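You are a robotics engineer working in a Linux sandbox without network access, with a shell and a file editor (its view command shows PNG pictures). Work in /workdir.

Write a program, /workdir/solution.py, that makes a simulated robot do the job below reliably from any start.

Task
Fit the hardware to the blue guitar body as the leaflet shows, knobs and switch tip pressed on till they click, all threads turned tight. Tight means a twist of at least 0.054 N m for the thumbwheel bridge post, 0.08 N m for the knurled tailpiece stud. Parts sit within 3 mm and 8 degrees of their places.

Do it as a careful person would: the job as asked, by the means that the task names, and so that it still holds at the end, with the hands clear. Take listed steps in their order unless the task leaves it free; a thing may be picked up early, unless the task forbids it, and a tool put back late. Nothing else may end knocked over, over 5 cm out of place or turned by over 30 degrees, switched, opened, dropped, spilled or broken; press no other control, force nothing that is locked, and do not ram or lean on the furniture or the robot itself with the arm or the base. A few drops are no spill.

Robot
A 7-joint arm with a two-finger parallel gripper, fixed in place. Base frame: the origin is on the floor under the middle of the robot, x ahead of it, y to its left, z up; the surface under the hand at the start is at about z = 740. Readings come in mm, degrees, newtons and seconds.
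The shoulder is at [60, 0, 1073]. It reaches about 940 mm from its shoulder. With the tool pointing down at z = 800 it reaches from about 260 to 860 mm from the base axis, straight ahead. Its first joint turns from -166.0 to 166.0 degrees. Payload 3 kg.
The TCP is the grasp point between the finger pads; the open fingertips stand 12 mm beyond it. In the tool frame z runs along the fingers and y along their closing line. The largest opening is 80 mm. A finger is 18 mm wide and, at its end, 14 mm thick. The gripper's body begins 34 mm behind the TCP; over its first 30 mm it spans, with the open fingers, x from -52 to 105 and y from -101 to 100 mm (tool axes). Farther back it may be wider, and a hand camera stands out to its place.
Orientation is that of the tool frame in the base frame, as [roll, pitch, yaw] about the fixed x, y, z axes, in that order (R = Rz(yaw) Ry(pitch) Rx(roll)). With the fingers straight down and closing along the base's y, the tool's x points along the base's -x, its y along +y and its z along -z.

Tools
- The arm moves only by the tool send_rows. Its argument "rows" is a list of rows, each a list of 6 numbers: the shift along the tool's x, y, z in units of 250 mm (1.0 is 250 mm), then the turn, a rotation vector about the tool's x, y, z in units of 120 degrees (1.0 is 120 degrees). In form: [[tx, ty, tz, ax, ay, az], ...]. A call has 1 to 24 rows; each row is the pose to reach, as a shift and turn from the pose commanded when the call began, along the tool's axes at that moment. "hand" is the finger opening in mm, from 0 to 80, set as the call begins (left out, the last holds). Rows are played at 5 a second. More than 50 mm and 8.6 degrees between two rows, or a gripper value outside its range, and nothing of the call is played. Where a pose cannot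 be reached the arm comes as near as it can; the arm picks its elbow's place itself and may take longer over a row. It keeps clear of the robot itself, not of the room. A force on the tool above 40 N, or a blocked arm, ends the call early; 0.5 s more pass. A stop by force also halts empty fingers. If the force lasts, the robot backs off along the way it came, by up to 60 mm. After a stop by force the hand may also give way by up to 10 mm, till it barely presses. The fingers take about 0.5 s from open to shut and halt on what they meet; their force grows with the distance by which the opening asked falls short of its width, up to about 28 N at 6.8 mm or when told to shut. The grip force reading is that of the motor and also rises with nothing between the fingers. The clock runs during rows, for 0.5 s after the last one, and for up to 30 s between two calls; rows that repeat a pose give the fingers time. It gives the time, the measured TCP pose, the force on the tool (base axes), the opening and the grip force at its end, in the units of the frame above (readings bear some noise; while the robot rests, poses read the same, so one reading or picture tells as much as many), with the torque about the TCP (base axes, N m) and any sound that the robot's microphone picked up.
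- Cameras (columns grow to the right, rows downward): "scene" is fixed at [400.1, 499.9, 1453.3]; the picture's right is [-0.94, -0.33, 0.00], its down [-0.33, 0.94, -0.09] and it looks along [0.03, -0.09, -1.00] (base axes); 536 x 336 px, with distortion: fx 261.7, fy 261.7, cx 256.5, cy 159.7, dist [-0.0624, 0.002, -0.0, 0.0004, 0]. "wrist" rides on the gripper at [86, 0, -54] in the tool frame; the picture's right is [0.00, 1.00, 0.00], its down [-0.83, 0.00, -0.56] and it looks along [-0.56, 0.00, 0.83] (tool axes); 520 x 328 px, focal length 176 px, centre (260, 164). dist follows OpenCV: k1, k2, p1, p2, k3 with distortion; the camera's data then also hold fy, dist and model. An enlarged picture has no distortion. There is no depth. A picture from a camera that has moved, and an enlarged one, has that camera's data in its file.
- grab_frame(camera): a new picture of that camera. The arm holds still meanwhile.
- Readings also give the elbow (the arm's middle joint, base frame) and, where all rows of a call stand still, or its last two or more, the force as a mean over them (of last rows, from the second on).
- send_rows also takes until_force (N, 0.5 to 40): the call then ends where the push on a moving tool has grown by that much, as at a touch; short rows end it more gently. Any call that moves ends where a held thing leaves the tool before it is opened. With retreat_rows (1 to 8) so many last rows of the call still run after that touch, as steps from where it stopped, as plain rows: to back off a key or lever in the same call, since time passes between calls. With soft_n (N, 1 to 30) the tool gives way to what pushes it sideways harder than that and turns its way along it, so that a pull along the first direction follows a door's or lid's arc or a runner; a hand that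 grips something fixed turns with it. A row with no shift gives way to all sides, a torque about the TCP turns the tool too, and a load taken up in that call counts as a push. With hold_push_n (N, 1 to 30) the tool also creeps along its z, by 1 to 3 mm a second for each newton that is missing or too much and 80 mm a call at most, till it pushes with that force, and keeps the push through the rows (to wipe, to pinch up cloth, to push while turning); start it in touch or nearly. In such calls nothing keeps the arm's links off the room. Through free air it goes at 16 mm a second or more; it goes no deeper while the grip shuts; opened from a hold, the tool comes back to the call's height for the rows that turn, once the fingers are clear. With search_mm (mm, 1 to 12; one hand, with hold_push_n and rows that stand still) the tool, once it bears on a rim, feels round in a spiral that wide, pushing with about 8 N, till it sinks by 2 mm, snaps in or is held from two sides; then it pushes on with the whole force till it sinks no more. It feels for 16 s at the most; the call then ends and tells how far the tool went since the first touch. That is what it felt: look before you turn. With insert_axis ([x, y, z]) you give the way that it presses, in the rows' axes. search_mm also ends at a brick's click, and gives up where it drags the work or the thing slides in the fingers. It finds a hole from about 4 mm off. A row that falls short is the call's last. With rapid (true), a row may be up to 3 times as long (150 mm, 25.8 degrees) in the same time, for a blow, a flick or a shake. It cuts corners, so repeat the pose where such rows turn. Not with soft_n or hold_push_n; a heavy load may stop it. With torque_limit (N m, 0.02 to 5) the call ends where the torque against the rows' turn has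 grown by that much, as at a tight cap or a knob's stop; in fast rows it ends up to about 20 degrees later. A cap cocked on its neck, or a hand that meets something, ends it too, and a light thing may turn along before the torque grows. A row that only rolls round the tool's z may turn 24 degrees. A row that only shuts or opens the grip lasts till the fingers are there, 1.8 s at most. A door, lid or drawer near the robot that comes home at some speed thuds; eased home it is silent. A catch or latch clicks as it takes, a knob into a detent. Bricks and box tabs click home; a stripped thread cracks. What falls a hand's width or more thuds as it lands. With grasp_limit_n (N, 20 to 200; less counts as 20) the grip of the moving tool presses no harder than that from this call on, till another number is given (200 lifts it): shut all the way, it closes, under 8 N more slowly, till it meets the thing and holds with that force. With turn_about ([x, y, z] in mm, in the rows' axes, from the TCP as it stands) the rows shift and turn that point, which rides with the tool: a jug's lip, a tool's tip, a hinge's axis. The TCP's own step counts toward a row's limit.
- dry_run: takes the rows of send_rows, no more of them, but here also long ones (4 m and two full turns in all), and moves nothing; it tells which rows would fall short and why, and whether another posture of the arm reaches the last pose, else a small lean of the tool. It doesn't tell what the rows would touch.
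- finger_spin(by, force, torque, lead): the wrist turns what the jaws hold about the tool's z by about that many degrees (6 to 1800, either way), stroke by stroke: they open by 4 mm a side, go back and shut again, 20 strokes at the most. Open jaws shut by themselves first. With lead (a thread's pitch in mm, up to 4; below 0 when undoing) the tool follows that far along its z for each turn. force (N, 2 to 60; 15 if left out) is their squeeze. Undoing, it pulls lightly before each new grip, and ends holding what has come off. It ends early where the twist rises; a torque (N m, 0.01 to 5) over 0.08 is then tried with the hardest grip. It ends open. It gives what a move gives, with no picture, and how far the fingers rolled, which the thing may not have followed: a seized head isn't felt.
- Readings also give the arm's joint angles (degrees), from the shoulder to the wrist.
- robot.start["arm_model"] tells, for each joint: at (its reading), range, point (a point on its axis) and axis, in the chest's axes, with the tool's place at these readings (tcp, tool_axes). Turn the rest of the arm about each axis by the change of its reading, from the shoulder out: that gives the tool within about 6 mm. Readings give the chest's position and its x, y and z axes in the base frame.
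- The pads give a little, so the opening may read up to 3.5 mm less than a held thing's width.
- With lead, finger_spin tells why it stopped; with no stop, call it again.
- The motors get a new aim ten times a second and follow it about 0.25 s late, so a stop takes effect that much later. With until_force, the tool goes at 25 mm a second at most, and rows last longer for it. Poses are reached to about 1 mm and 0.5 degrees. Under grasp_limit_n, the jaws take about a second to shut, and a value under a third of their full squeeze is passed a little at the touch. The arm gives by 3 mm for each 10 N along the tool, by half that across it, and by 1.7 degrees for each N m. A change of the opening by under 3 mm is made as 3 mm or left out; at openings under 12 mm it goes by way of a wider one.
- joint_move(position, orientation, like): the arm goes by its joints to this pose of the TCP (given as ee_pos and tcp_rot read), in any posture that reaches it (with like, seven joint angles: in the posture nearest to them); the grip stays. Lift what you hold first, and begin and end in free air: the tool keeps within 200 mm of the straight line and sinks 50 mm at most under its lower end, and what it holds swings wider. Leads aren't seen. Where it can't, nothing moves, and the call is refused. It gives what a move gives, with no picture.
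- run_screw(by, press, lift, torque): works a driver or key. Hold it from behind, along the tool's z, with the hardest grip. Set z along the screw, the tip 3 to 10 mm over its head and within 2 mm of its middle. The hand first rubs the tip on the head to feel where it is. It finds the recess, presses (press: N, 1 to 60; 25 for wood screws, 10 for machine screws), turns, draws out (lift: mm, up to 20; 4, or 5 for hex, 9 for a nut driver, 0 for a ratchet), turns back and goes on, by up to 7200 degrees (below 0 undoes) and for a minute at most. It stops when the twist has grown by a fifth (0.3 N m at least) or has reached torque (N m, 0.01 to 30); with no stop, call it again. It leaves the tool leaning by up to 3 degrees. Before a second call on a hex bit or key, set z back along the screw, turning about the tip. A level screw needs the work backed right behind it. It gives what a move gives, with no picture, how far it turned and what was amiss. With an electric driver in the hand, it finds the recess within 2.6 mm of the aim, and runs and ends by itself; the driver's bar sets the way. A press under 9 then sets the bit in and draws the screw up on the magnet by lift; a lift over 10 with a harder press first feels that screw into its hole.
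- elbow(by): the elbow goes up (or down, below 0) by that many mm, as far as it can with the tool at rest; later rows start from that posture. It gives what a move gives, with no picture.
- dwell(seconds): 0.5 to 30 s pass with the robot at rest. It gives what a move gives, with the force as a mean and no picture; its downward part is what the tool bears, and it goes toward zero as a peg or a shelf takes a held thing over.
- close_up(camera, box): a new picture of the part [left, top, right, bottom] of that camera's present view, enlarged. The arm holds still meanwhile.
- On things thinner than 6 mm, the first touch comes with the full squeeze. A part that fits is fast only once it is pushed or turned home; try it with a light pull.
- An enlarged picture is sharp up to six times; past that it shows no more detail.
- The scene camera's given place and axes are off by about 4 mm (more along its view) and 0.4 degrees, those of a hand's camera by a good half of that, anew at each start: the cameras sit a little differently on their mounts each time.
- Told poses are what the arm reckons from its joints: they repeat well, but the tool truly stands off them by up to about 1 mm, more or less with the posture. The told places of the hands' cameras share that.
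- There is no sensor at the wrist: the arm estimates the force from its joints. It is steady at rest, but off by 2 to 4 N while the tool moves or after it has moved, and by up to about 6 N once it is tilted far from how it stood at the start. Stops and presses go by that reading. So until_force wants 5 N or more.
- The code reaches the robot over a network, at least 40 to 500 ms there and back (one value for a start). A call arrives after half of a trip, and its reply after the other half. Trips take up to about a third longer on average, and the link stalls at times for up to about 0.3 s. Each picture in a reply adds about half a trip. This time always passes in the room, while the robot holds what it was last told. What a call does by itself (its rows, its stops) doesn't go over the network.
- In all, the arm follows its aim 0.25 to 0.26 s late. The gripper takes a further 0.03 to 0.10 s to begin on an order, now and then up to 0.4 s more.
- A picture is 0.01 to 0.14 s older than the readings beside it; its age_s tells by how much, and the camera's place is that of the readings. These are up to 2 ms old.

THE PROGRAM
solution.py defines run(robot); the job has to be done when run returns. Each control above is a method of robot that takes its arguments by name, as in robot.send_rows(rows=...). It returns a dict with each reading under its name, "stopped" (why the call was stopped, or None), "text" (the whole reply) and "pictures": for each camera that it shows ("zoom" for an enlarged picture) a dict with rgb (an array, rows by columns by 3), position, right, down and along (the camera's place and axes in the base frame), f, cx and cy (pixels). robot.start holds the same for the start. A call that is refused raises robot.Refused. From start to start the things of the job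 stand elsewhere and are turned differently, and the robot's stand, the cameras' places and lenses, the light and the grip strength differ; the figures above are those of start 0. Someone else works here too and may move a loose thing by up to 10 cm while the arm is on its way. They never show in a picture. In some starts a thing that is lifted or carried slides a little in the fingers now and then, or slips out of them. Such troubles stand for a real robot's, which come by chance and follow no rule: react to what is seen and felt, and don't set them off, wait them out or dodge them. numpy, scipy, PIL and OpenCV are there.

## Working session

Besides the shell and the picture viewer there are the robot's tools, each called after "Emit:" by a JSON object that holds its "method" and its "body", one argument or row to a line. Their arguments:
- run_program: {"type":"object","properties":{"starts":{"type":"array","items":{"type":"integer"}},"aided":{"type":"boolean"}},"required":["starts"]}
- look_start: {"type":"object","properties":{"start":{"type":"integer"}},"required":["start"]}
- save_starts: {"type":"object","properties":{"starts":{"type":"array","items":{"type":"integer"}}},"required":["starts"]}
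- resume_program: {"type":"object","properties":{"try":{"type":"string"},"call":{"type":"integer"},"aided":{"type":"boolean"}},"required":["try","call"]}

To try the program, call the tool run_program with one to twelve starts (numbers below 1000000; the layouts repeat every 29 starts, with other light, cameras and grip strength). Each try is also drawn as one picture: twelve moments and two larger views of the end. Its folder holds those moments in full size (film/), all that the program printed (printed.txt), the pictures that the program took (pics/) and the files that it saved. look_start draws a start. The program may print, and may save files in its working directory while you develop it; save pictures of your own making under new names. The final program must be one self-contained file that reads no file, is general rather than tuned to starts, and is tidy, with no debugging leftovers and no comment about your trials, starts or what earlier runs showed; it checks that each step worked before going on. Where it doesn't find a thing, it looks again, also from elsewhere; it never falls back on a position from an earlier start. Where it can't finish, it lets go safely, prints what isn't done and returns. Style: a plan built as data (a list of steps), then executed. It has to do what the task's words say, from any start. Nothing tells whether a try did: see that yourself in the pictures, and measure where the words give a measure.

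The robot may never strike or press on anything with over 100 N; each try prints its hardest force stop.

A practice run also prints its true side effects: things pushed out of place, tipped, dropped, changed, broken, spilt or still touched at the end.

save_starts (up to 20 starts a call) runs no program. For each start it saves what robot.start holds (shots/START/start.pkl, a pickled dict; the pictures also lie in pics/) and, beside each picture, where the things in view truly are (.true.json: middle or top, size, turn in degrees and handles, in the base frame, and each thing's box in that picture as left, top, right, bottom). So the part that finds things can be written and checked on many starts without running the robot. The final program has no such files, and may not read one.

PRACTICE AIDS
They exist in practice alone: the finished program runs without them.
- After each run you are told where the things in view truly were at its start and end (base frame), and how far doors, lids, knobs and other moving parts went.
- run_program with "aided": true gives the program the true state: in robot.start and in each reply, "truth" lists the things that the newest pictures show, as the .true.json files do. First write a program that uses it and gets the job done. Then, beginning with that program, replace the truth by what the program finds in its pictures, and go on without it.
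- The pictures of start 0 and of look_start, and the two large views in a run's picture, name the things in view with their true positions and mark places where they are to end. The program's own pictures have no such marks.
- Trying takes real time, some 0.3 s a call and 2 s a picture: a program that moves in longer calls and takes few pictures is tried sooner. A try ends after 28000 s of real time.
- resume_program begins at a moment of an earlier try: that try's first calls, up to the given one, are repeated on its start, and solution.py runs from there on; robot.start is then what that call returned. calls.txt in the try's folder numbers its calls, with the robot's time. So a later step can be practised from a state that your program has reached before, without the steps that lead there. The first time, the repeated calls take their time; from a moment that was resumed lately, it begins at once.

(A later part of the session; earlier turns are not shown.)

```bash
cd /workdir && cat src/40_bench.py src/20_models.py
```

```text
# ---------------------------------------------------------------------------
# The bench as a map of heights, to keep the arm clear of what stands there.
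# ---------------------------------------------------------------------------

class Relief:
    """The height of the highest thing over each square millimetre, kept in tenths of a millimetre."""

    ORIGIN, SIZE = np.array([-450, -1050]), np.array([1500, 2100])

    def __init__(self, things, floor):
        self.widened = {0: np.full(self.SIZE, 10 * floor, np.int16)}
        for thing in things:
            for solid in thing.shape.solids:
                self.add(solid, thing.place)

    def cells(self, points):
        return tuple(np.clip(points[..., k] - (self.ORIGIN[k] - 0.5), 0, self.SIZE[k] - 1).astype(int) for k in (0, 1))

    def add(self, solid, place):
        corners = apply(place, solid.points)
        x, y = (np.arange(cells.min(), cells.max() + 1) for cells in self.cells(corners))
        patch = self.widened[0][x[0]:x[-1] + 1, y[0]:y[-1] + 1]
        outline = cv2.convexHull(np.int32(np.round(corners[:, :2] - self.ORIGIN) - (x[0], y[0])))
        covered = cv2.fillConvexPoly(np.zeros(patch.shape[::-1], np.uint8), outline, 1).T
        x, y = np.ix_(x + self.ORIGIN[0], y + self.ORIGIN[1])
        top = corners[:, 2].max()
        for plane in solid.planes @ inverse(place):
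            if 0.15 < plane[2] < 0.99999:
                top = np.minimum(top, (-plane[3] - plane[0] * x - plane[1] * y) / plane[2])
        np.maximum(patch, np.round(10 * top), out=patch, where=covered > 0, casting="unsafe")

    def under(self, points, margin=0):
        """The greatest height within a margin round each point."""
        if margin not in self.widened:
            form = cv2.MORPH_ELLIPSE if margin < 6 else cv2.MORPH_RECT
            self.widened[margin] = cv2.dilate(self.widened[0], cv2.getStructuringElement(form, (2 * margin + 1,) * 2))
        return self.widened[margin][self.cells(points)] / 10

    def gap(self, points, margin=0):
        """How high the lowest of the points (last axis but one) is over the map."""
        return (points[..., 2] - self.under(points, margin)).min(-1)

    def in_sight(self, points, eye):
        steps = np.arange(4, 200, 3.0)[:, None] * unit(eye - points)[:, None]
        return self.gap(points[:, None] + steps) > 0


def surroundings(mat):
    """Room to keep out of, beside and behind the mat."""
    width, depth = np.ptp(mat.shape.corners, axis=0)[:2]
    blocks = [slab(rectangle(width + 1200, 600, y=depth / 2 + 320), 0, 900)]
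    for side, (distance, height) in itertools.product((-1, 1), ((60, 30), (140, 150))):
        blocks.append(slab(rectangle(600, depth + 100, x=side * (width / 2 + distance + 300)), 0, height))
    return Thing(Shape([(block, None) for block in blocks], spacing=200), mat.place)


# ---------------------------------------------------------------------------
# What is known of the things on the bench.
# ---------------------------------------------------------------------------

TABLE = 740.0
GUITAR_BODY, GUITAR_TOP, LEAFLET = guitar_body(), guitar_top(), leaflet()
BOARDS = bridge_board(), pickup_board()
FLAT, FLAT_PART = (20, 20, 0.01, 0.01, 0.01, 5), (8, 8, 5, 0.01, 0.01, 10)


def find_mat(view):
    """The green mat that the guitar lies on. Its y axis points away from the robot."""
    spots = view.on_level(np.indices(view.size).T, TABLE)[..., :2].astype(np.float32)
    green, blue = greenish(view.smooth), view.smooth[..., 2] > 1.3 * view.smooth[..., 0] + 5
    green = ndimage.binary_opening(green & (np.linalg.norm(spots, axis=2) < 1300), iterations=2)
    blue = ndimage.binary_opening(blue, iterations=2)
    labels, _ = ndimage.label(ndimage.binary_dilation(green | blue, iterations=3))
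    if not green.any():
        raise Trouble("the mat is not in view")
    spots = spots[green & (labels == np.bincount(labels[green]).argmax())]
    centre, sides, yaw = cv2.minAreaRect(spots)
    axes = [turn(Z, yaw + 90 * (sides[1] > sides[0]) + change) for change in np.arange(-5, 5, 0.25)]
    axes = min(axes, key=lambda frame: np.ptp(spots @ frame[:2, 0]))
    axes = axes @ turn(Z, 180 * (axes[:2, 1] @ centre < 0))
    low, high = np.percentile(spots @ axes[:2, :2], (0.02, 99.98), axis=0)
    return Thing(mat(*(high - low - 12)), axes @ shift(*(low + high) / 2, TABLE))


def find_flat(shape, name, start, yaws, views, palette, known):
    """Finds a big thing that stands flat somewhere on the mat."""
    place, attitudes = start, [pose(axes=start[:3, :3]) @ turn(Z, yaw) for yaw in yaws]
    for reach, step in ((500, 7), (70, 4), (20, 3)):
        centre = apply(place, shape.centre)
        frame = box(centre * (1, 1, 0) + TABLE * Z, reach + 1.5 * shape.radius, reach + 1.5 * shape.radius, 0)
        maps = [ColourMap(view, palette, known, frame, 1 / step) for view in views]
        area, place = likeliest(by_colour(maps, shape), shape, attitudes, centre + lattice((reach, reach, 0), step))
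    if area < 15000:
        raise Trouble(f"the {name} is not in view")
    return Thing(shape, fit(shape, place, views, (8, 5, 3, 2), FLAT), name)


@dataclass(eq=False)
class Sighting:
    """A part as the pictures have it, and how well they bear it out."""

    part: Thing
    area: float
    edges: float
    merit: float

    @property
    def sure(self):
        return self.area > 0.12 and self.edges > 0.3 and self.merit > 0.4


class Bench:
    """The mat, the guitar's place, the leaflet and the boards (others), and the loose and the fitted parts."""

    def __init__(self):
        self.palette = self.mat = self.guitar = None
        self.top = TABLE + GUITAR_HEIGHT
        self.others, self.loose, self.fitted = [], [], []

    def move_guitar(self, place):
        for part in self.fitted:
            part.place = place @ inverse(self.guitar) @ part.place
        self.guitar = place

    def remove(self, part):
        self.loose = [other for other in self.loose if other is not part]
        self.fitted = [other for other in self.fitted if other is not part]

    def things(self, without=()):
        guitar = [Thing(shape, self.guitar, "guitar") for shape in (GUITAR_BODY, GUITAR_TOP) if self.guitar is not None]
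        return [thing for thing in [self.mat, *guitar, *self.others, *self.fitted, *self.loose] if thing not in without]

    def relief(self, without=(), floor=TABLE):
        return Relief([*self.things(without)[1:], surroundings(self.mat)], floor)

    def airspace(self):
        """The relief to travel over, which allows for parts that are not where they were."""
        return self.relief(floor=TABLE + 37)

    def find_guitar(self, views, palette):
        start = self.mat.place @ shift(z=GUITAR_HEIGHT)
        body = find_flat(GUITAR_BODY, "guitar", start, range(0, 360, 6), views, palette, [self.mat])
        self.move_guitar(body.place)

    def find_furniture(self, views):
        """Takes the mat, the guitar, the leaflet and the boards from pictures of the whole bench."""
        self.palette, self.mat, self.others = Palette(views[0]), find_mat(views[0]), []
        self.find_guitar(views, self.palette)
        for shape, name in ((LEAFLET, "leaflet"), (BOARDS[1], "board"), (BOARDS[1], "board")):
            self.others.append(
                find_flat(shape, name, self.mat.place, range(-21, 22, 3), views, self.palette, self.things()))
        self.others[1:] = max(([Thing(shape, board.place, board.name) for shape, board in zip(shapes, self.others[1:])]
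                               for shapes in (BOARDS, BOARDS[::-1])),
                              key=lambda boards: sum(edge_support(b.shape, b.place, views, slack=2)[0] for b in boards))

    def screens(self, centre, radius, without=()):
        """The things that may hide some of a part of this size."""
        return [thing for thing in self.things(without)[1:] if thing.corners[:, 2].max() > centre[2]
                and np.linalg.norm(thing.corners[:, :2] - centre[:2], axis=1).min() < radius + 45]

    def locate(self, kind, views, centre, reach, without=()):
        """The likeliest way in which a part of this kind lies near a point."""
        shape, scale = kind.shape, float(np.clip(25 / kind.shape.radius, 0.7, 1.5))
        views = [view for view in views if view.inside(view.project(centre)[0], 0)]
        if not views:
            return None
        known, frame = self.things(without), box(centre, *np.add(reach, shape.radius + 5))
        maps = [ColourMap(view, self.palette, known, frame, scale) for view in views]
        screens = self.screens(centre, shape.radius, without)
        ground, colours = Relief(known[1:], TABLE), by_colour(maps, shape)
        edge_maps = [EdgeMap(view, centre, 0.8) for view in views]

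        def score(attitude, centres):
            place = pose(centres.mean(0)) @ attitude @ pose(-shape.centre)
            edges = sum(edge_map.scores(shape, place, centres - centres.mean(0)) for edge_map in edge_maps)
            return colours(attitude, centres) / kind.area + 1.5 * edges / len(views) / kind.length

        def sighting(start, give, favour=0.0):
            place = fit(shape, start, views, give=give, screens=screens)
            area = colours(pose(axes=place[:3, :3]), apply(place, [shape.centre]))[0] / kind.area
            borne, whole = edge_support(shape, place, views, screens)
            astray = np.clip(abs(ground.gap(apply(place, shape.at))) - 2, 0, 6)
            merit = area + (2.0 * borne - 0.6 * whole) / len(views) / kind.length - 0.05 * astray + favour
            return Sighting(Thing(shape, place, kind.name), area, borne / max(whole, 1), merit)

        centres = centre + lattice(reach, 1.4 / scale)
        rough = [likeliest(colours, shape, group, centres) for group in kind.attitudes]
        if max(area for area, _ in rough) < 0.08 * kind.area:
            return None
        rough = [improve(score, shape, place, [Z], [0] if kind.round else [3, 2]) for _, place in rough]
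        sightings = [sighting(place, FLAT_PART, 0.08) for _, place in rough if tilt_of(place) < 1]
        axes, stray = ((X, Y), 0) if kind.round else ((X, Z, Y), 15)
        for _, place in [rough[0], *sorted(rough[1:], key=lambda pair: -pair[0])[:3]]:
            place = improve(score, shape, place, axes, (13, 8, 4), stray)[1]
            sightings.append(sighting(place, (8, 8, 5, 10, 10, 10), 0 if kind.round else -tilt_of(place) / 500))
        return max(sightings, key=lambda sighting: sighting.merit)

    def missing(self, kind):
        return kind.count - sum(part.name == kind.name for part in self.loose + self.fitted)

    def lacks(self, part):
        """Whether a part of this kind is missing, and no other one is known to be in this one's place."""
        return self.missing(KINDS[part.name]) > 0 and not any(map(part.overlaps, self.loose + self.fitted))

    def find_parts(self, views):
        """Looks in the views for the parts whose places are not known, big ones first. Gives its doubtful finds."""
        width, depth = np.ptp(self.mat.shape.corners, axis=0)[:2]
        spots = apply(self.mat.place, lattice((width / 2, depth / 2, 0), 2.0))
        spots[:, 2] = Relief(self.things(self.loose + self.fitted)[1:], TABLE).under(spots)
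        spots = spots[spots[:, 2] < TABLE + GUITAR_HEIGHT + 3]
        frames = [spots[view.inside(view.project(spots)[0])] for view in views]
        doubts = []
        for batch, upright_only in itertools.product(BATCHES, (True, False)):
            kinds, sightings = [kind for kind in batch if self.missing(kind) > 0], []
            maps = [ColourMap(view, self.palette, self.things(), frame, 1.0 if batch[0].round else 0.5)
                    for view, frame in zip(views, frames) if kinds and len(frame) > 100]
            for kind in kinds:
                shape, centres = kind.shape, spots + kind.shape.centre[2] * Z
                if kind.round and not upright_only:
                    material = shape.solids[0].material
                    scores = mean_over_views(colours.blobs(material, shape.radius, centres) for colours in maps)
                else:
                    attitudes = kind.attitudes[0 if upright_only else -1]
                    scores = np.max([by_colour(maps, shape)(attitude, centres) for attitude in attitudes], 0)
                reach = max(8, 0.35 * shape.radius)
                extra, share = (1, 0.5) if upright_only else (4, 0.25)
                seeds = [spot for spot in peaks(scores, centres, self.missing(kind) + extra, 2 * reach)
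                         if scores[spot] > share * scores.max()]
                sightings += [self.locate(kind, views, centres[spot], (reach, reach, 10)) for spot in seeds]
            for sighting in sorted(filter(None, sightings), key=lambda sighting: -sighting.merit):
                if sighting.sure and (sighting.merit > 0.9 or not upright_only) and self.lacks(sighting.part):
                    self.loose.append(sighting.part)
                    note("found", sighting.part.name, sighting.part.centre.round(), round(tilt_of(sighting.part.place)), round(sighting.merit, 2))
                elif sighting.merit > 0.1:
                    doubts.append(sighting)
        return [sighting.part for sighting in sorted(doubts, key=lambda sighting: -sighting.merit)]


# ---------------------------------------------------------------------------
# What the things look like. A part's frame has z up and its origin under its middle.
# ---------------------------------------------------------------------------

def humbucker(colour):
    solids = [(slab(rectangle(38, 70, 2), 0, 10), "chrome"), (slab(rectangle(37.5, 69.5, 5), 10, 25.5), "black")]
    solids += [(slab(rectangle(18.8, 69.6, 9.39, x=x), 25.5, 27.3), colour) for x in (-9.5, 9.5)]
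    poles = [(level(circle(2.2, x, 10.2 * k - 25.5), 27.6), Z, "chrome") for x in (-9.5, 9.5) for k in range(6)]
    return Shape(solids, poles)


def pickup_ring():
    rim = rectangle(49, 91, 2.5)
    solids = []
    for side in (1, -1):
        end = np.vstack([rim[rim[:, 1] * side > 0], [[24.5, 36.2 * side], [-24.5, 36.2 * side]]])
        solids += [(slab(end, 0, 7), "cream"), (slab(rectangle(4.5, 72.4, x=22.25 * side), 0, 7), "cream")]
    return Shape(solids)


def bridge_post():
    return Shape([(lathe((1.6, 0), (2.4, 2), (2.4, 8)), "chrome"), (lathe((8.35, 8), (8.35, 12)), "chrome"),
                  (lathe((2, 12), (2, 23), (1.05, 24.1)), "chrome")])


def tailpiece_stud():
    return Shape([(lathe((3.05, 0), (3.95, 2.5), (3.95, 9)), "gold"), (lathe((7.3, 9), (7.3, 10.3)), "gold"),
                  (lathe((3.6, 10.3), (3.6, 17.4)), "gold"), (lathe((7.4, 17.4), (7.4, 23.4)), "gold")])


def bridge():
    saddles = [(np.vstack([level(rectangle(8.6, 8, y=y), 9), level(rectangle(0.6, 8, y=y), 12.6)]), "chrome")
               for y in 10.35 * np.arange(6) - 25.9]
    holes = [(level(circle(2.5, 0, y), 9), Z, None) for y in (-37, 37)]
    return Shape([(slab(rectangle(14, 88, 6.99), 0, 9), "chrome"), *saddles], holes)


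def tailpiece():
    """The slots open towards +x."""
    bar = np.vstack([slab(rectangle(17.7, 63.4), 0, 8), level(rectangle(16.6, 63), 10), level(rectangle(14, 62), 11.4),
                     level(rectangle(10, 60), 12)])
    hook = ([(-8.9, 31.7), (8.9, 31.7), (8.9, 35.3), (5.7, 36.8), (-8.9, 36.8)],
            [(-8.9, 36.8), (-4.6, 36.8), (-4.6, 45.1), (-8.9, 45.1)],
            [(-8.9, 45.1), (5.7, 45.1), (8.9, 46.6), (8.9, 50.5), (-6.2, 50.5), (-8.9, 47.5)])
    hooks = [slab(np.array(piece) * (1, side), 0, 5.3) for piece in hook for side in (1, -1)]
    return Shape([(points, "gold") for points in (bar, *hooks)])


def knob(colour):
    return Shape([(lathe((12.4, 0), (12.4, 13), (11.7, 14)), colour)], [(level(circle(8.1), 14.2), Z, "chrome")])


def switch_washer():
    return Shape([(lathe((16.9, 0), (16.9, 1.6)), "cream")], [(level(circle(6.3), 1.6), Z, None)])


def switch_tip():
    return Shape([(lathe((4.9, 0), (5.05, 13), (4.05, 16.1), (0.5, 17)), "orange")])


@functools.lru_cache(maxsize=64)
def fingers(opening):
    """Both fingers in the tool's frame."""
    def bar(*sections):
        return np.array([(side * half, y + opening / 2, z) for half, inner, outer, z in sections
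                         for side in (1, -1) for y in (inner, outer)])
    pieces = [(bar((6.2, 0.01, 8.6, 12), (8.7, 0.01, 8.55, 9.9), (8.8, 0.01, 8, -5.3)), "black"),
              (bar((6.2, 8.62, 13.3, 12), (8.7, 8.57, 13.35, 9.9), (8.8, 8.02, 13.4, -5.3)), "chrome"),
              (bar((8.6, 6.95, 14.6, -5.32), (10.7, 16.25, 24, -22.5)), "chrome"),
              (bar((10.7, 16.25, 24, -22.52), (10.7, 16.25, 24.2, -34)), "chrome")]
    return Shape([(points * (1, side, 1), material) for points, material in pieces for side in (1, -1)])


# The guitar's frame lies in its top face, with x towards the neck.
BRIDGE_CAVITY, NECK_CAVITY = (-6.5, 0), (88.5, 0)
POST_BUSHINGS, STUD_BUSHINGS = ((-48.5, 37), (-48.5, -37)), ((-96.5, 41), (-96.5, -41))
VOLUME_SHAFTS, TONE_SHAFTS = ((-46.5, -82), (-68.6, -126)), ((-118.5, -82), (-140.6, -122))
SWITCH = (138.5, 92)


def guitar_top():
    markings = [(level(rectangle(40, 72, x=x), 0), Z, None) for x, _ in (BRIDGE_CAVITY, NECK_CAVITY)]
    for bushings, radii in ((POST_BUSHINGS, (2.45, 5.0)), (STUD_BUSHINGS, (3.9, 6.6))):
        markings += [(level(circle(radius, *at), 0.1), Z, None) for at in bushings for radius in radii]
    solids = []
    for x, y in VOLUME_SHAFTS + TONE_SHAFTS:
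        solids += [(slab(circle(6.7, x, y, 6), 0, 2), "chrome"),
                   (lathe((2.8, 2), (2.8, 11.2), (2, 12), x=x, y=y), "gold")]
    x, y = SWITCH
    solids += [(lathe((5.9, 0), (5.9, 3.5), (4.85, 5), x=x, y=y), "chrome"),
               (lathe((1.95, 5), (1.95, 17), (1.2, 18), x=x, y=y), "chrome")]
    return Shape(solids, markings)


GUITAR_OUTLINE = np.array([
    (-216, 5), (-213, 50), (-207, 80), (-197, 104), (-180, 128), (-155, 146), (-130, 154), (-105, 156), (-80, 153),
    (-50, 142), (-20, 127), (10, 114), (35, 105), (50, 103), (65, 106), (100, 116), (130, 122), (160, 125), (185, 121),
    (205, 112), (215, 101), (216, 91), (210, 84), (185, 75), (168, 65), (161, 52), (167, 38), (168, 29), (143, 29),
    (119, 29), (119, -29), (136, -29), (152, -29), (141, -44), (137, -54), (141, -63), (155, -75), (175, -84),
    (184, -93), (181, -104), (170, -113), (150, -119), (130, -121), (107, -119), (80, -112), (55, -107), (40, -106),
    (25, -110), (5, -122), (-20, -137), (-50, -148), (-80, -155), (-105, -157), (-130, -154), (-155, -144),
    (-180, -123), (-197, -96), (-208, -65), (-214, -30)], float)
GUITAR_HEIGHT = 44


def guitar_body():
    contour = GUITAR_OUTLINE.astype(np.float32)
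    triangles = [corners for corners in GUITAR_OUTLINE[Delaunay(GUITAR_OUTLINE).simplices]
                 if cv2.pointPolygonTest(contour, tuple(corners.mean(0)), True) > 0.01]
    solids = [(slab(corners, -GUITAR_HEIGHT, 0), "blue") for corners in triangles]
    solids.append((slab(rectangle(73, 58, x=155.5), -GUITAR_HEIGHT, -16), "bare wood"))
    markings = [(level(rectangle(40, 72, x=x), 0), Z, "bare wood") for x, _ in (BRIDGE_CAVITY, NECK_CAVITY)]
    for a, b in zip(GUITAR_OUTLINE, np.roll(GUITAR_OUTLINE, 1, 0)):
        inward = 2.5 * unit(b - a) @ [[0, 1], [-1, 0]]
        markings.append((level(np.array([a, b, b + inward, a + inward]), 0), Z, "cream"))
    return Shape(solids, markings, spacing=4.1)


def bridge_board():
    holes = [(level(circle(radius, x, -20), 17), Z, "black")
             for x, radius in ((-51, 2.7), (-17, 2.7), (17, 4.3), (51, 4.3))]
    return Shape([(slab(rectangle(150, 280, 8), 0, 9), "walnut"), (slab(rectangle(135, 26, y=-20), 9, 17), "maple"),
                  (slab(rectangle(100, 30, y=70), 9, 17), "walnut")], holes, spacing=2.9)


def pickup_board():
    return Shape([(slab(rectangle(150, 280, 8), 0, 9), "walnut"), (lathe((10, 9), (10, 17), x=-30, y=-108), "walnut"),
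                  (lathe((6, 17), (6, 21), x=-30, y=-108), "maple"),
                  (lathe((1.7, 9), (1.7, 19), x=35, y=-108), "maple")], spacing=2.9)


def mat(width, depth):
    return Shape([(slab(rectangle(width, depth), -1, 0), "mat")], spacing=50)


def leaflet():
    """Its frame is under the middle of its lower edge, and it leans back on its stand towards +y."""
    corners = [(x, y, z) for x in (-212, 212) for y, z in ((0, 2), (150, 260), (153, 260), (190, 0))]
    return Shape([(np.array(corners, float), "paper")], spacing=4.1)
```

```bash
cd /workdir && cat src/60_eyes.py src/35_colour.py
```

```text
# ---------------------------------------------------------------------------
# Looking: at the bench, for the parts, at one part, and at a seat on the guitar.
# ---------------------------------------------------------------------------

UNDER_THE_TOP = Shape([(slab(rectangle(600, 400), -GUITAR_HEIGHT, -0.3), None)], spacing=200)


class Eyes:
    """Takes the hand camera to where it sees well, and keeps what is known of the bench up to date."""

    def __init__(self, arm, bench):
        self.arm, self.bench = arm, bench

    def get_bearings(self):
        """Finds the guitar and what stands round it, learns how the hand camera sits, and finds the parts."""
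        self.find_bench()
        self.look_over()
        self.calibrate()
        self.survey()

    def find_bench(self):
        arm, start = self.arm, self.arm.tool
        above = Relief([], start[2, 3] - 80)
        for about in (None, 0, 35, -35, 70, -70):
            if about is None:
                pictures = [arm.robot.start["pictures"]["scene"]]
            else:
                tool = turn(Z, about) @ pose(start[:3, 3]) @ upright(heading(start[:3, 3]), 25)
                joints = arm.posture(tool, above)
                if joints is None:
                    continue
                arm.swing_to(tool, joints)
                pictures = [arm.robot.grab_frame(camera=camera)["pictures"][camera] for camera in ("scene", "wrist")]
            for view in map(View.of, pictures):
                with contextlib.suppress(Trouble):
                    self.bench.mat = find_mat(view)
                    self.bench.find_guitar([view], Palette(view))
                    return
        raise Trouble("the guitar is nowhere to be seen")

    def look_over(self):
        """Takes the big things from pictures of the whole bench."""
        arm, bench = self.arm, self.bench
        frame = pose((*bench.guitar[:2, 3], TABLE), bench.mat.place[:3, :3])
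        unseen = [] if bench.others else [Thing(LEAFLET, frame @ shift(y=200))]
        above = Relief([*bench.things()[1:], surroundings(bench.mat), *unseen], TABLE + 80)
        for eye in ((0, 0, 450), (0, -60, 540), (90, 30, 500)):
            with contextlib.suppress(Trouble):
                views = [arm.look_from(apply(frame, eye), apply(frame, box((20, 140, 0), 560, 260, 0)), above)]
                views += [arm.picture(apply(frame, box((x, 70, 0), 290, 200, 0))) for x in (-270, 270)]
                return bench.find_furniture(views)
        raise Trouble("the things on the bench could not be made out")

    def calibrate(self):
        """Corrects the hand camera's place by how it sees the fingers, and the guitar from several sides."""
        arm, bench, relief = self.arm, self.bench, self.bench.airspace()
        sights = []
        for opening in (0, 30):
            arm.grip(opening)
            view = arm.picture(apply(arm.tool, box((0, 0, -3), 10, opening / 2 + 20, 17)))
            view.camera, view.screens, shape = arm.mount @ arm.correction, [], fingers(arm.width)
            if not sights:
                place = search(shape, [np.eye(4)], [EdgeMap(view, np.zeros(3), 0.5)], lattice((7, 7, 9), 0.4))
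                view.camera = inverse(fit(shape, place, [view], give=(9, 9, 9, 0.01, 0.01, 0.01))) @ view.camera
                arm.correction = inverse(arm.mount) @ view.camera
            sights.append((view, Thing(shape, np.eye(4))))
        arm.grip(80)
        views = self.measure_guitar()
        for yaw in (0, 120, 240):
            tool = bench.guitar @ shift(-70, -30, 70) @ upright(yaw)
            joints = arm.posture(tool, relief, 12)
            if joints is not None:
                arm.travel(tool, joints, relief)
                views.append(arm.picture(apply(bench.guitar, box((-70, -30, 0), 60, 70, 0))))
        top = Thing(GUITAR_TOP, bench.guitar)
        arm.correction = arm.correction @ fit_camera(sights + [(view, top) for view in views], top)
        bench.guitar, bench.top = top.place, top.place[2, 3]
        note("camera", arm.correction[:3, 3].round(2), rotation_vector(arm.correction).round(2), bench.guitar[:3, 3].round(1), [tuple(np.round(edge_support(t.shape, t.place, [v]))) for v, t in sights + [(view, top) for view in views]])

    def measure_guitar(self):
        """Measures where the guitar lies, and gives the views that show it."""
        bench, relief = self.bench, self.bench.airspace()
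        views = [self.arm.look_from(apply(bench.guitar, (x, -20, 190)),
                                    apply(bench.guitar, box((x / 2 - 10, -20, 0), 130, 100, 0)), relief)
                 for x in (-90, 60)]
        marks, screens = self.marks()
        place = search(marks, [bench.guitar @ turn(Z, yaw) for yaw in range(-3, 4)],
                       [EdgeMap(view, bench.guitar[:3, 3], 1.5) for view in views], lattice((12, 12, 0), 1.0))
        bench.move_guitar(fit(marks, place, views, (3, *REACHES), (9, 9, 9, 0.01, 0.01, 3), screens))
        note("measured", bench.guitar[:3, 3].round(1), np.round(edge_support(marks, bench.guitar, views, screens)))
        return views

    def marks(self, guide=None, without=None):
        """What is fast on the guitar, with a guiding part, as one shape; and the things that may hide some of it."""
        bench = self.bench
        fast = [part for part in bench.fitted if (KINDS[part.name].round or part.name == guide) and part is not without]
        solids, markings = [(solid.points, None) for solid in GUITAR_TOP.solids], list(GUITAR_TOP.markings)
        for part in (part.moved(inverse(bench.guitar)) for part in fast):
            solids += [(apply(part.place, solid.points), None) for solid in part.shape.solids]
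            markings += [(apply(part.place, outline), normal, None) for outline, normal, _ in part.shape.markings]
        others = [part for part in bench.fitted + bench.loose if part not in fast]
        return Shape(solids, markings), [*others, Thing(UNDER_THE_TOP, bench.guitar @ shift(z=-4))]

    def scan(self, spots, height=300):
        """Looks down on each spot (in the mat's frame) for the parts that are missing."""
        bench, relief, views = self.bench, self.bench.airspace(), []
        for k, (x, y) in enumerate(spots):
            eye, area = (x + (25 if k % 2 else -25), y - 20, height), box((x, y, 15), 0.53 * height, height / 3, 0)
            with contextlib.suppress(Unreachable):
                views.append(self.arm.look_from(apply(bench.mat.place, eye), apply(bench.mat.place, area), relief))
        for board in bench.others[1:]:
            if sum(view.inside(view.project(board.centre)[0], -100) for view in views) > 2:
                board.place = fit(board.shape, board.place, views, (6, 4, 3, 2, 1.5, 1), (9, 9, 3, 0.01, 0.01, 3),
                                  bench.loose)
                board.place[2, 3] = TABLE
        self.follow_up(bench.find_parts(views))

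    def follow_up(self, doubts):
        """Goes to see whether parts that may lie somewhere are really there."""
        visited = []
        for part in doubts:
            if len(visited) < 5 and self.bench.lacks(part) and not any(
                    part.name == other.name and part.overlaps(other) for other in visited):
                visited.append(part)
                with contextlib.suppress(Unreachable):
                    if self.inspect(part) and self.bench.lacks(part):
                        self.bench.loose.append(part)

    def columns(self, xs, count=5):
        """Spots in lines from the mat's front edge to its back and on from there to the front."""
        front = self.bench.mat.shape.corners[:, 1].min() + 25
        return [(x, front + 100 * k) for n, x in enumerate(xs) for k in range(count)[::1 if n % 2 else -1]]

    def survey(self):
        """Finds the loose parts afresh, round the boards."""
        bench = self.bench
        before, bench.loose = bench.loose, []
        self.scan(self.columns([apply(inverse(bench.mat.place), board.centre)[0] for board in bench.others[1:]]))
        self.follow_up(before)
        if any(bench.missing(kind) > 0 for kind in KINDS.values()):
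            self.sweep()

    def sweep(self):
        """Looks all over the mat for the parts that are missing."""
        half = self.bench.mat.shape.corners[:, 0].max()
        self.scan(self.columns(np.linspace(-half + 130, half - 130, 4), 6))

    def start_afresh(self):
        self.arm.grip(80)
        self.look_over()
        self.measure_guitar()
        self.survey()

    def seek(self, kind, near=None):
        """Looks for a lost part: where it was last, then all over the mat."""
        bench = self.bench
        count = bench.missing(kind)
        self.arm.grip(80)
        if near is not None:
            x, y, _ = apply(inverse(bench.mat.place), near)
            self.scan([(x, y + offset) for offset in (-75, 0, 75)], 280)
        if bench.missing(kind) >= count:
            self.sweep()

    def two_views(self, part, turned, spread, margin=12):
        """Close pictures of a part from its two sides, with the hand turned by about an angle from how it stands."""
        arm, centre, relief = self.arm, part.centre, self.bench.airspace()
        yaw = heading(arm.tool[:3, 1]) + 90 + turned + heading(centre) - heading(arm.tool[:3, 3])
        around = self.bench.relief([part])
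        marks = centre + (apply(part.place, part.shape.at[::len(part.shape.at) // 12]) - centre) * (1, 1, 0)
        marks[:, 2] = np.maximum(marks[:, 2], around.under(marks))
        options = []
        for change, pitch in itertools.product(range(-180, 180, 15), (0, 20, 40)):
            eyes = centre + apply(turn(Z, yaw + change), [(35 - 1.2 * pitch, side, 135) for side in (spread, -spread)])
            tools = [arm.with_eye(eye, upright(yaw + change, pitch)) for eye in eyes]
            hidden = 1 - np.mean([around.in_sight(marks, eye) for eye in eyes])
            lengthwise = 0 if KINDS[part.name].round else abs(tools[0][:3, 1] @ part.place[:3, 1])
            options.append((abs(change) / 90 + pitch / 10 + 5 * hidden + 2 * lengthwise, tools))
        for _, tools in sorted(options, key=lambda option: option[0]):
            joints = arm.posture(tools[0], relief, 12)
            other = None if joints is None else arm.kinematics.solve(tools[1], joints)
            if other is not None and arm.clear(relief, other, 12):
                points = np.vstack([box(corner, margin, margin, 8) for corner in part.corners[::3]])
                arm.travel(tools[0], joints, relief)
                first = arm.picture(points)
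                arm.slide(tools[1], 40)
                return [first, arm.picture(points)]
        raise Unreachable(f"the camera cannot get near the {part.name}")

    def inspect(self, part):
        """Measures how a loose part lies, and tells whether it is there at all."""
        kind, views = KINDS[part.name], []
        reach = max(8, 0.25 * kind.shape.radius)
        for turned, spread in ((0, 70), (90, 55)):
            views += self.two_views(part, turned, spread)
            sighting = self.bench.locate(kind, views, part.centre, (reach, reach, 10), [part])
            note("inspect", part.name, sighting and (sighting.part.centre.round(1), round(tilt_of(sighting.part.place)), np.round([sighting.area, sighting.edges, sighting.merit], 2)))
            if sighting is None or sighting.merit < 0.2:
                return False
            if sighting.merit > 0.85:
                break
        part.place = sighting.part.place
        return sighting.sure

    def glance(self, part):
        """Takes a last look at a part that the fingers are over, and tells whether it is still there."""
        view = self.arm.picture(np.vstack([box(corner, 5, 5, 3) for corner in part.corners[::3]]))
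        screens = self.bench.screens(part.centre, part.shape.radius, [part])
        give = (2, 2, 0.1, 0.2, 0.2, 0.01 if KINDS[part.name].round else 1)
        place = fit(part.shape, part.place, [view], REACHES[1:], give, screens)
        borne, whole = edge_support(part.shape, place, [view], screens)
        note("glance", (place - part.place)[:3, 3].round(1), round(borne), round(whole))
        if borne > 0.3 * whole and whole > 0.3 * KINDS[part.name].length:
            part.place = place
        return borne > 0.2 * whole or whole < 0.3 * KINDS[part.name].length

    def check_grip(self):
        """Measures how the held part sits between the fingers."""
        arm, held = self.arm, self.arm.held
        view = arm.picture(np.vstack([box(corner, 5, 5, 5) for corner in arm.load.corners[::3]]))
        view.camera, view.screens = arm.mount @ arm.correction, [Thing(fingers(round(arm.width, 1)), np.eye(4))]
        give, edges = (1.0, 0.2, 0.4, 0.3, 3, 0.3), [EdgeMap(view, held.centre, 0.6)]
        turned = [nudge(held.place, np.array([0, 0, 0, 0, angle, 0]), 8 * Z) for angle in range(-24, 25, 3)]
        fall = np.arange(-3, 10, 0.4)[:, None] * unit(arm.tool[2, :3] * (-1, 0, -1))
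        options = []
        for start, favour in ((held.place, 1.15), (search(held.shape, turned, edges, fall), 1.0)):
            place = fit(held.shape, start, [view], REACHES[1:], give)
            borne, whole = edge_support(held.shape, place, [view])
            options.append((favour * borne - 0.2 * whole, borne / max(whole, 1), place))
        _, share, place = max(options, key=lambda option: option[0])
        note("grip", (apply(place, held.shape.centre) - held.centre).round(1), rotation_vector(place @ inverse(held.place)).round(1), [round(o[1], 2) for o in options])
        if share > 0.25:
            held.place = place
        return share > 0.25

    def register(self, views, spot, guide=None, without=None):
        """Sets the guitar's place by how its marks show round a spot of its top, if enough of them are in view."""
        bench = self.bench
        marks, screens = self.marks(guide, without)
        start = shift(z=bench.top - bench.guitar[2, 3]) @ bench.guitar
        for _ in range(2):
            place = fit(marks, start, views, give=(3, 3, 0.25, 0.01, 0.01, 0.3), screens=screens)
            borne, whole = edge_support(marks, place, views, screens)
            note("register", (apply(inverse(bench.guitar) @ place, spot) - spot).round(2), round(borne), round(whole))
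            if whole < 40:
                return None
            if borne > 0.25 * whole:
                return bench.move_guitar(place)
            edges = [EdgeMap(view, apply(start, spot), 1.0) for view in views]
            start = search(marks, [start], edges, lattice((12, 12, 0), 0.7))
        raise Trouble("the guitar is not where it was")

    def confirm(self, part, turned):
        """Measures a part that should be on its seat, and tells whether it shows there."""
        bench = self.bench
        seat = inverse(bench.guitar) @ part.place
        views = self.two_views(part, turned, 60, 45)
        with contextlib.suppress(Trouble):
            self.register(views, seat[:3, 3], without=part)
        part.place = bench.guitar @ seat
        screens = [*bench.screens(part.centre, part.shape.radius, [part]), Thing(UNDER_THE_TOP, bench.guitar)]
        edges = [EdgeMap(view, part.centre, 0.6) for view in views]
        give, options = (3, 3, 3, 2, 2, 0.01 if KINDS[part.name].round else 3), []
        for start in (part.place, search(part.shape, [part.place], edges, lattice((2, 2, 6), 0.5))):
            place = fit(part.shape, start, views, REACHES[1:], give, screens)
            options.append((*edge_support(part.shape, place, views, screens), place))
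        borne, whole, part.place = max(options, key=lambda option: option[0] - 0.3 * option[1])
        note("confirm", part.name, ((inverse(bench.guitar) @ part.place)[:3, 3] - seat[:3, 3]).round(1), rotation_vector(inverse(bench.guitar @ seat) @ part.place).round(1), round(borne), round(whole))
        return borne > 0.3 * whole


# ---------------------------------------------------------------------------
# Colours, and finding things by their colours and edges.
# ---------------------------------------------------------------------------

# Each material from deep shade to glare, in a light that gives the mat the colour MAT_GREEN.
MAT_GREEN = (95, 112, 95)
COLOURS = {
    "mat": [(42, 50, 42), (65, 76, 64), (91, 107, 90), (118, 136, 116)],
    "walnut": [(60, 43, 33), (90, 66, 52), (120, 90, 74), (150, 116, 98)],
    "maple": [(87, 63, 39), (140, 110, 75), (198, 162, 116), (254, 207, 152), (310, 250, 185)],
    "bare wood": [(12, 29, 38), (45, 30, 18), (76, 49, 29), (111, 78, 52), (148, 103, 68), (189, 135, 85)],
    "blue": [(13, 28, 37), (20, 45, 62), (38, 86, 128), (60, 102, 144), (104, 131, 164), (140, 156, 182),
             (180, 186, 204)],
    "paper": [(48, 73, 97), (106, 122, 130), (109, 103, 94), (184, 170, 156), (225, 210, 194)],
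    "cream": [(99, 83, 61), (150, 132, 105), (207, 184, 148), (255, 226, 188), (320, 290, 240)],
    "black": [(20, 17, 15), (40, 36, 34), (60, 55, 52), (90, 84, 78)],
    "chrome": [(65, 60, 52), (101, 94, 84), (147, 137, 125), (207, 194, 181), (280, 262, 245), (400, 400, 400)],
    "gold": [(75, 42, 8), (102, 65, 10), (146, 104, 35), (215, 160, 54), (290, 224, 105), (380, 300, 150),
             (450, 380, 224)],
    "amber": [(87, 53, 10), (130, 85, 20), (182, 120, 30), (200, 140, 60), (241, 181, 112), (280, 208, 153)],
    "orange": [(90, 42, 10), (140, 68, 18), (192, 100, 32), (220, 130, 80)],
}


def greenish(rgb):
    red, green, blue = np.moveaxis(rgb.astype(float), -1, 0)
    return (green > 1.02 * red + 2) & (green > 1.02 * blue + 2)


class Palette:
    """How like each material the colours of one camera are."""

    def __init__(self, view):
        gain = np.median(view.rgb[greenish(view.rgb)], axis=0) / MAT_GREEN
        bins = self.tint(np.indices((64, 64, 64)).reshape(3, -1).T * 4 + 1.5)
        self.tables = {None: np.ones(len(bins), np.float32)}
        for material, colours in COLOURS.items():
            tints = self.tint(np.minimum([0.6 * np.array(colours[0]), *colours] * gain, 255))
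            likeness = [1 / (1 + np.square(np.square(bins - tint).sum(1) / 4)) for tint in tints]
            self.tables[material] = np.max([0.5 * likeness[0], *likeness[1:]], 0)

    @staticmethod
    def tint(rgb):
        red, green, blue = np.log(rgb + 25, dtype=np.float32).T
        return np.c_[(red - green) / 0.05, (blue - green) / 0.075, (red + 2 * green + blue) / 0.8]

    def likeness(self, material, view):
        return self.tables[material][(view.rgb.astype(np.int32) >> 2) @ (4096, 64, 1)]


def patches(view, shape, place):
    """The polygons (in 16ths of a pixel) that a shape covers in a view, with their materials, from far to near."""
    camera = inverse(view.camera) @ place
    eye = inverse(camera)[:3, 3]
    pieces = [(solid.points, solid.material)
              for solid in sorted(shape.solids, key=lambda solid: -np.square(solid.centre - eye).sum())]
    pieces += [(outline, material) for outline, normal, material in shape.markings if normal @ (eye - outline[0]) > 0]
    for points, material in pieces:
        points = apply(camera, points)
        ahead = points[:, 2] > 20
        if not ahead.all():
            front, behind = points[ahead, None], points[~ahead]
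            cuts = front + (behind - front) * (front[..., 2:] - 20) / (front[..., 2:] - behind[:, 2:])
            points = np.vstack([points[ahead], cuts.reshape(-1, 3)])
        if len(points):
            yield cv2.convexHull(np.int32(16 * (view.middle + view.focal * points[:, :2] / points[:, 2:]))), material


class ColourMap:
    """How much better each material explains a view's pixels than the things known to be there."""

    def __init__(self, view, palette, known, frame, scale):
        view, filled = view.levelled(frame, scale)
        self.view, self.palette, self.layers = view, palette, {}
        masks = {material: np.zeros(view.size[::-1], np.uint8) for material in ("mat", "paper", None)}
        for thing in [*known, *view.screens]:
            for polygon, material in patches(view, thing.shape, thing.place):
                mask = masks.setdefault(material, np.zeros_like(masks[None]))
                cv2.fillConvexPoly(mask, polygon, 1, shift=4)
        brush = np.ones((2 * int(np.ceil(scale)) + 1,) * 2)
        self.explained = np.max([cv2.dilate(mask, brush) * palette.likeness(material, view)
                                 for material, mask in masks.items()], 0)
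        unknown = masks[None] + cv2.dilate(masks["paper"], brush, iterations=3)
        self.counts = np.float32(filled & (masks["mat"] > unknown))

    def layer(self, material):
        if material not in self.layers:
            gain = self.palette.likeness(material, self.view) - self.explained
            self.layers[material] = np.maximum(gain, -0.4 if material == "chrome" else -1) * self.counts
        return self.layers[material]

    def scores(self, shape, attitude, centres):
        """With the shape's centre at each point: the area (square mm) it explains anew, and the share of it in view."""
        result = np.zeros((2, len(centres)))
        pixels = self.view.project(centres)[0]
        seen = self.view.inside(pixels, -1)
        if not seen.any():
            return result
        middle = centres[seen].mean(0)
        pieces = list(patches(self.view, shape, pose(middle) @ attitude @ pose(-shape.centre)))
        materials = sorted({material for _, material in pieces if material})
        corners = np.vstack([polygon[:, 0] for polygon, _ in pieces]) // 16
        low, size = corners.min(0), np.ptp(corners, axis=0) + 2
        template = np.zeros((*size[::-1], len(materials)), np.float32)
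        for polygon, material in pieces:
            cv2.fillConvexPoly(template, polygon - 16 * low, [float(material == m) for m in materials], shift=4)
        pixel, distance = self.view.project(middle)
        moves = np.round(pixels[seen] - pixel).astype(int)
        first = moves.min(0)

        def overlap(image, weights):
            window = cv2.warpAffine(image, np.c_[np.eye(2), -low - first], size + moves.max(0) - first,
                                    flags=cv2.INTER_NEAREST)
            return cv2.matchTemplate(window, weights, cv2.TM_CCORR)[tuple((moves - first).T[::-1])]

        result[0, seen] = sum(overlap(self.layer(material), template[..., k]) for k, material in enumerate(materials))
        result[1, seen] = overlap(self.counts, template.sum(2)) / max(template.sum(), 1)
        return result * [[(distance / self.view.focal) ** 2], [1]]

    def blobs(self, material, radius, centres):
        """How much more of a material there is within a radius of each point than round about, and if it is in view."""
        pixels, depth = self.view.project(centres)
        seen = self.view.inside(pixels, 0)
        layer, scale = np.maximum(self.layer(material), 0), self.view.focal / np.median(depth)
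        inner, outer = (cv2.GaussianBlur(layer, (0, 0), k * radius * scale) for k in (0.5, 1.0))
        return np.array([ndimage.map_coordinates(image, pixels.T[::-1], order=0) * seen
                         for image in (inner - 1.5 * outer, self.counts)])


def mean_over_views(results):
    total, share = sum(results)
    return total / np.maximum(share, 1)


def by_colour(maps, shape):
    """A function that scores a shape in an attitude at many centres by the area that it explains."""
    return lambda attitude, centres: mean_over_views(colours.scores(shape, attitude, centres) for colours in maps)


def peaks(scores, centres, count, apart):
    """The indices of the highest scores at places well apart."""
    scores, found = scores.copy(), []
    for _ in range(count):
        found.append(scores.argmax())
        scores[np.linalg.norm(centres - centres[found[-1]], axis=1) < apart] = -np.inf
    return found


def likeliest(score, shape, attitudes, centres):
    """The highest score of a shape in any of the attitudes at any of the centres, and its place there."""
    scores = np.array([score(attitude, centres) for attitude in attitudes])
    which, spot = np.unravel_index(scores.argmax(), scores.shape)
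    return scores.max(), pose(centres[spot]) @ attitudes[which] @ pose(-shape.centre)


def improve(score, shape, place, axes, steps, reach=0):
    """Turns and shifts a shape, step by step, to where it scores highest. The first shift may reach farther."""
    for step, axis in itertools.product(steps, axes):
        attitudes = [pose(axes=place[:3, :3]) @ turn(axis, angle) for angle in sorted({0, step, -step})]
        offsets = lattice((2.4 + reach, 2.4 + reach, 4), 1.2 if reach else 0.8)
        (best, place), reach = likeliest(score, shape, attitudes, apply(place, shape.centre) + offsets), 0
    return best, place
```

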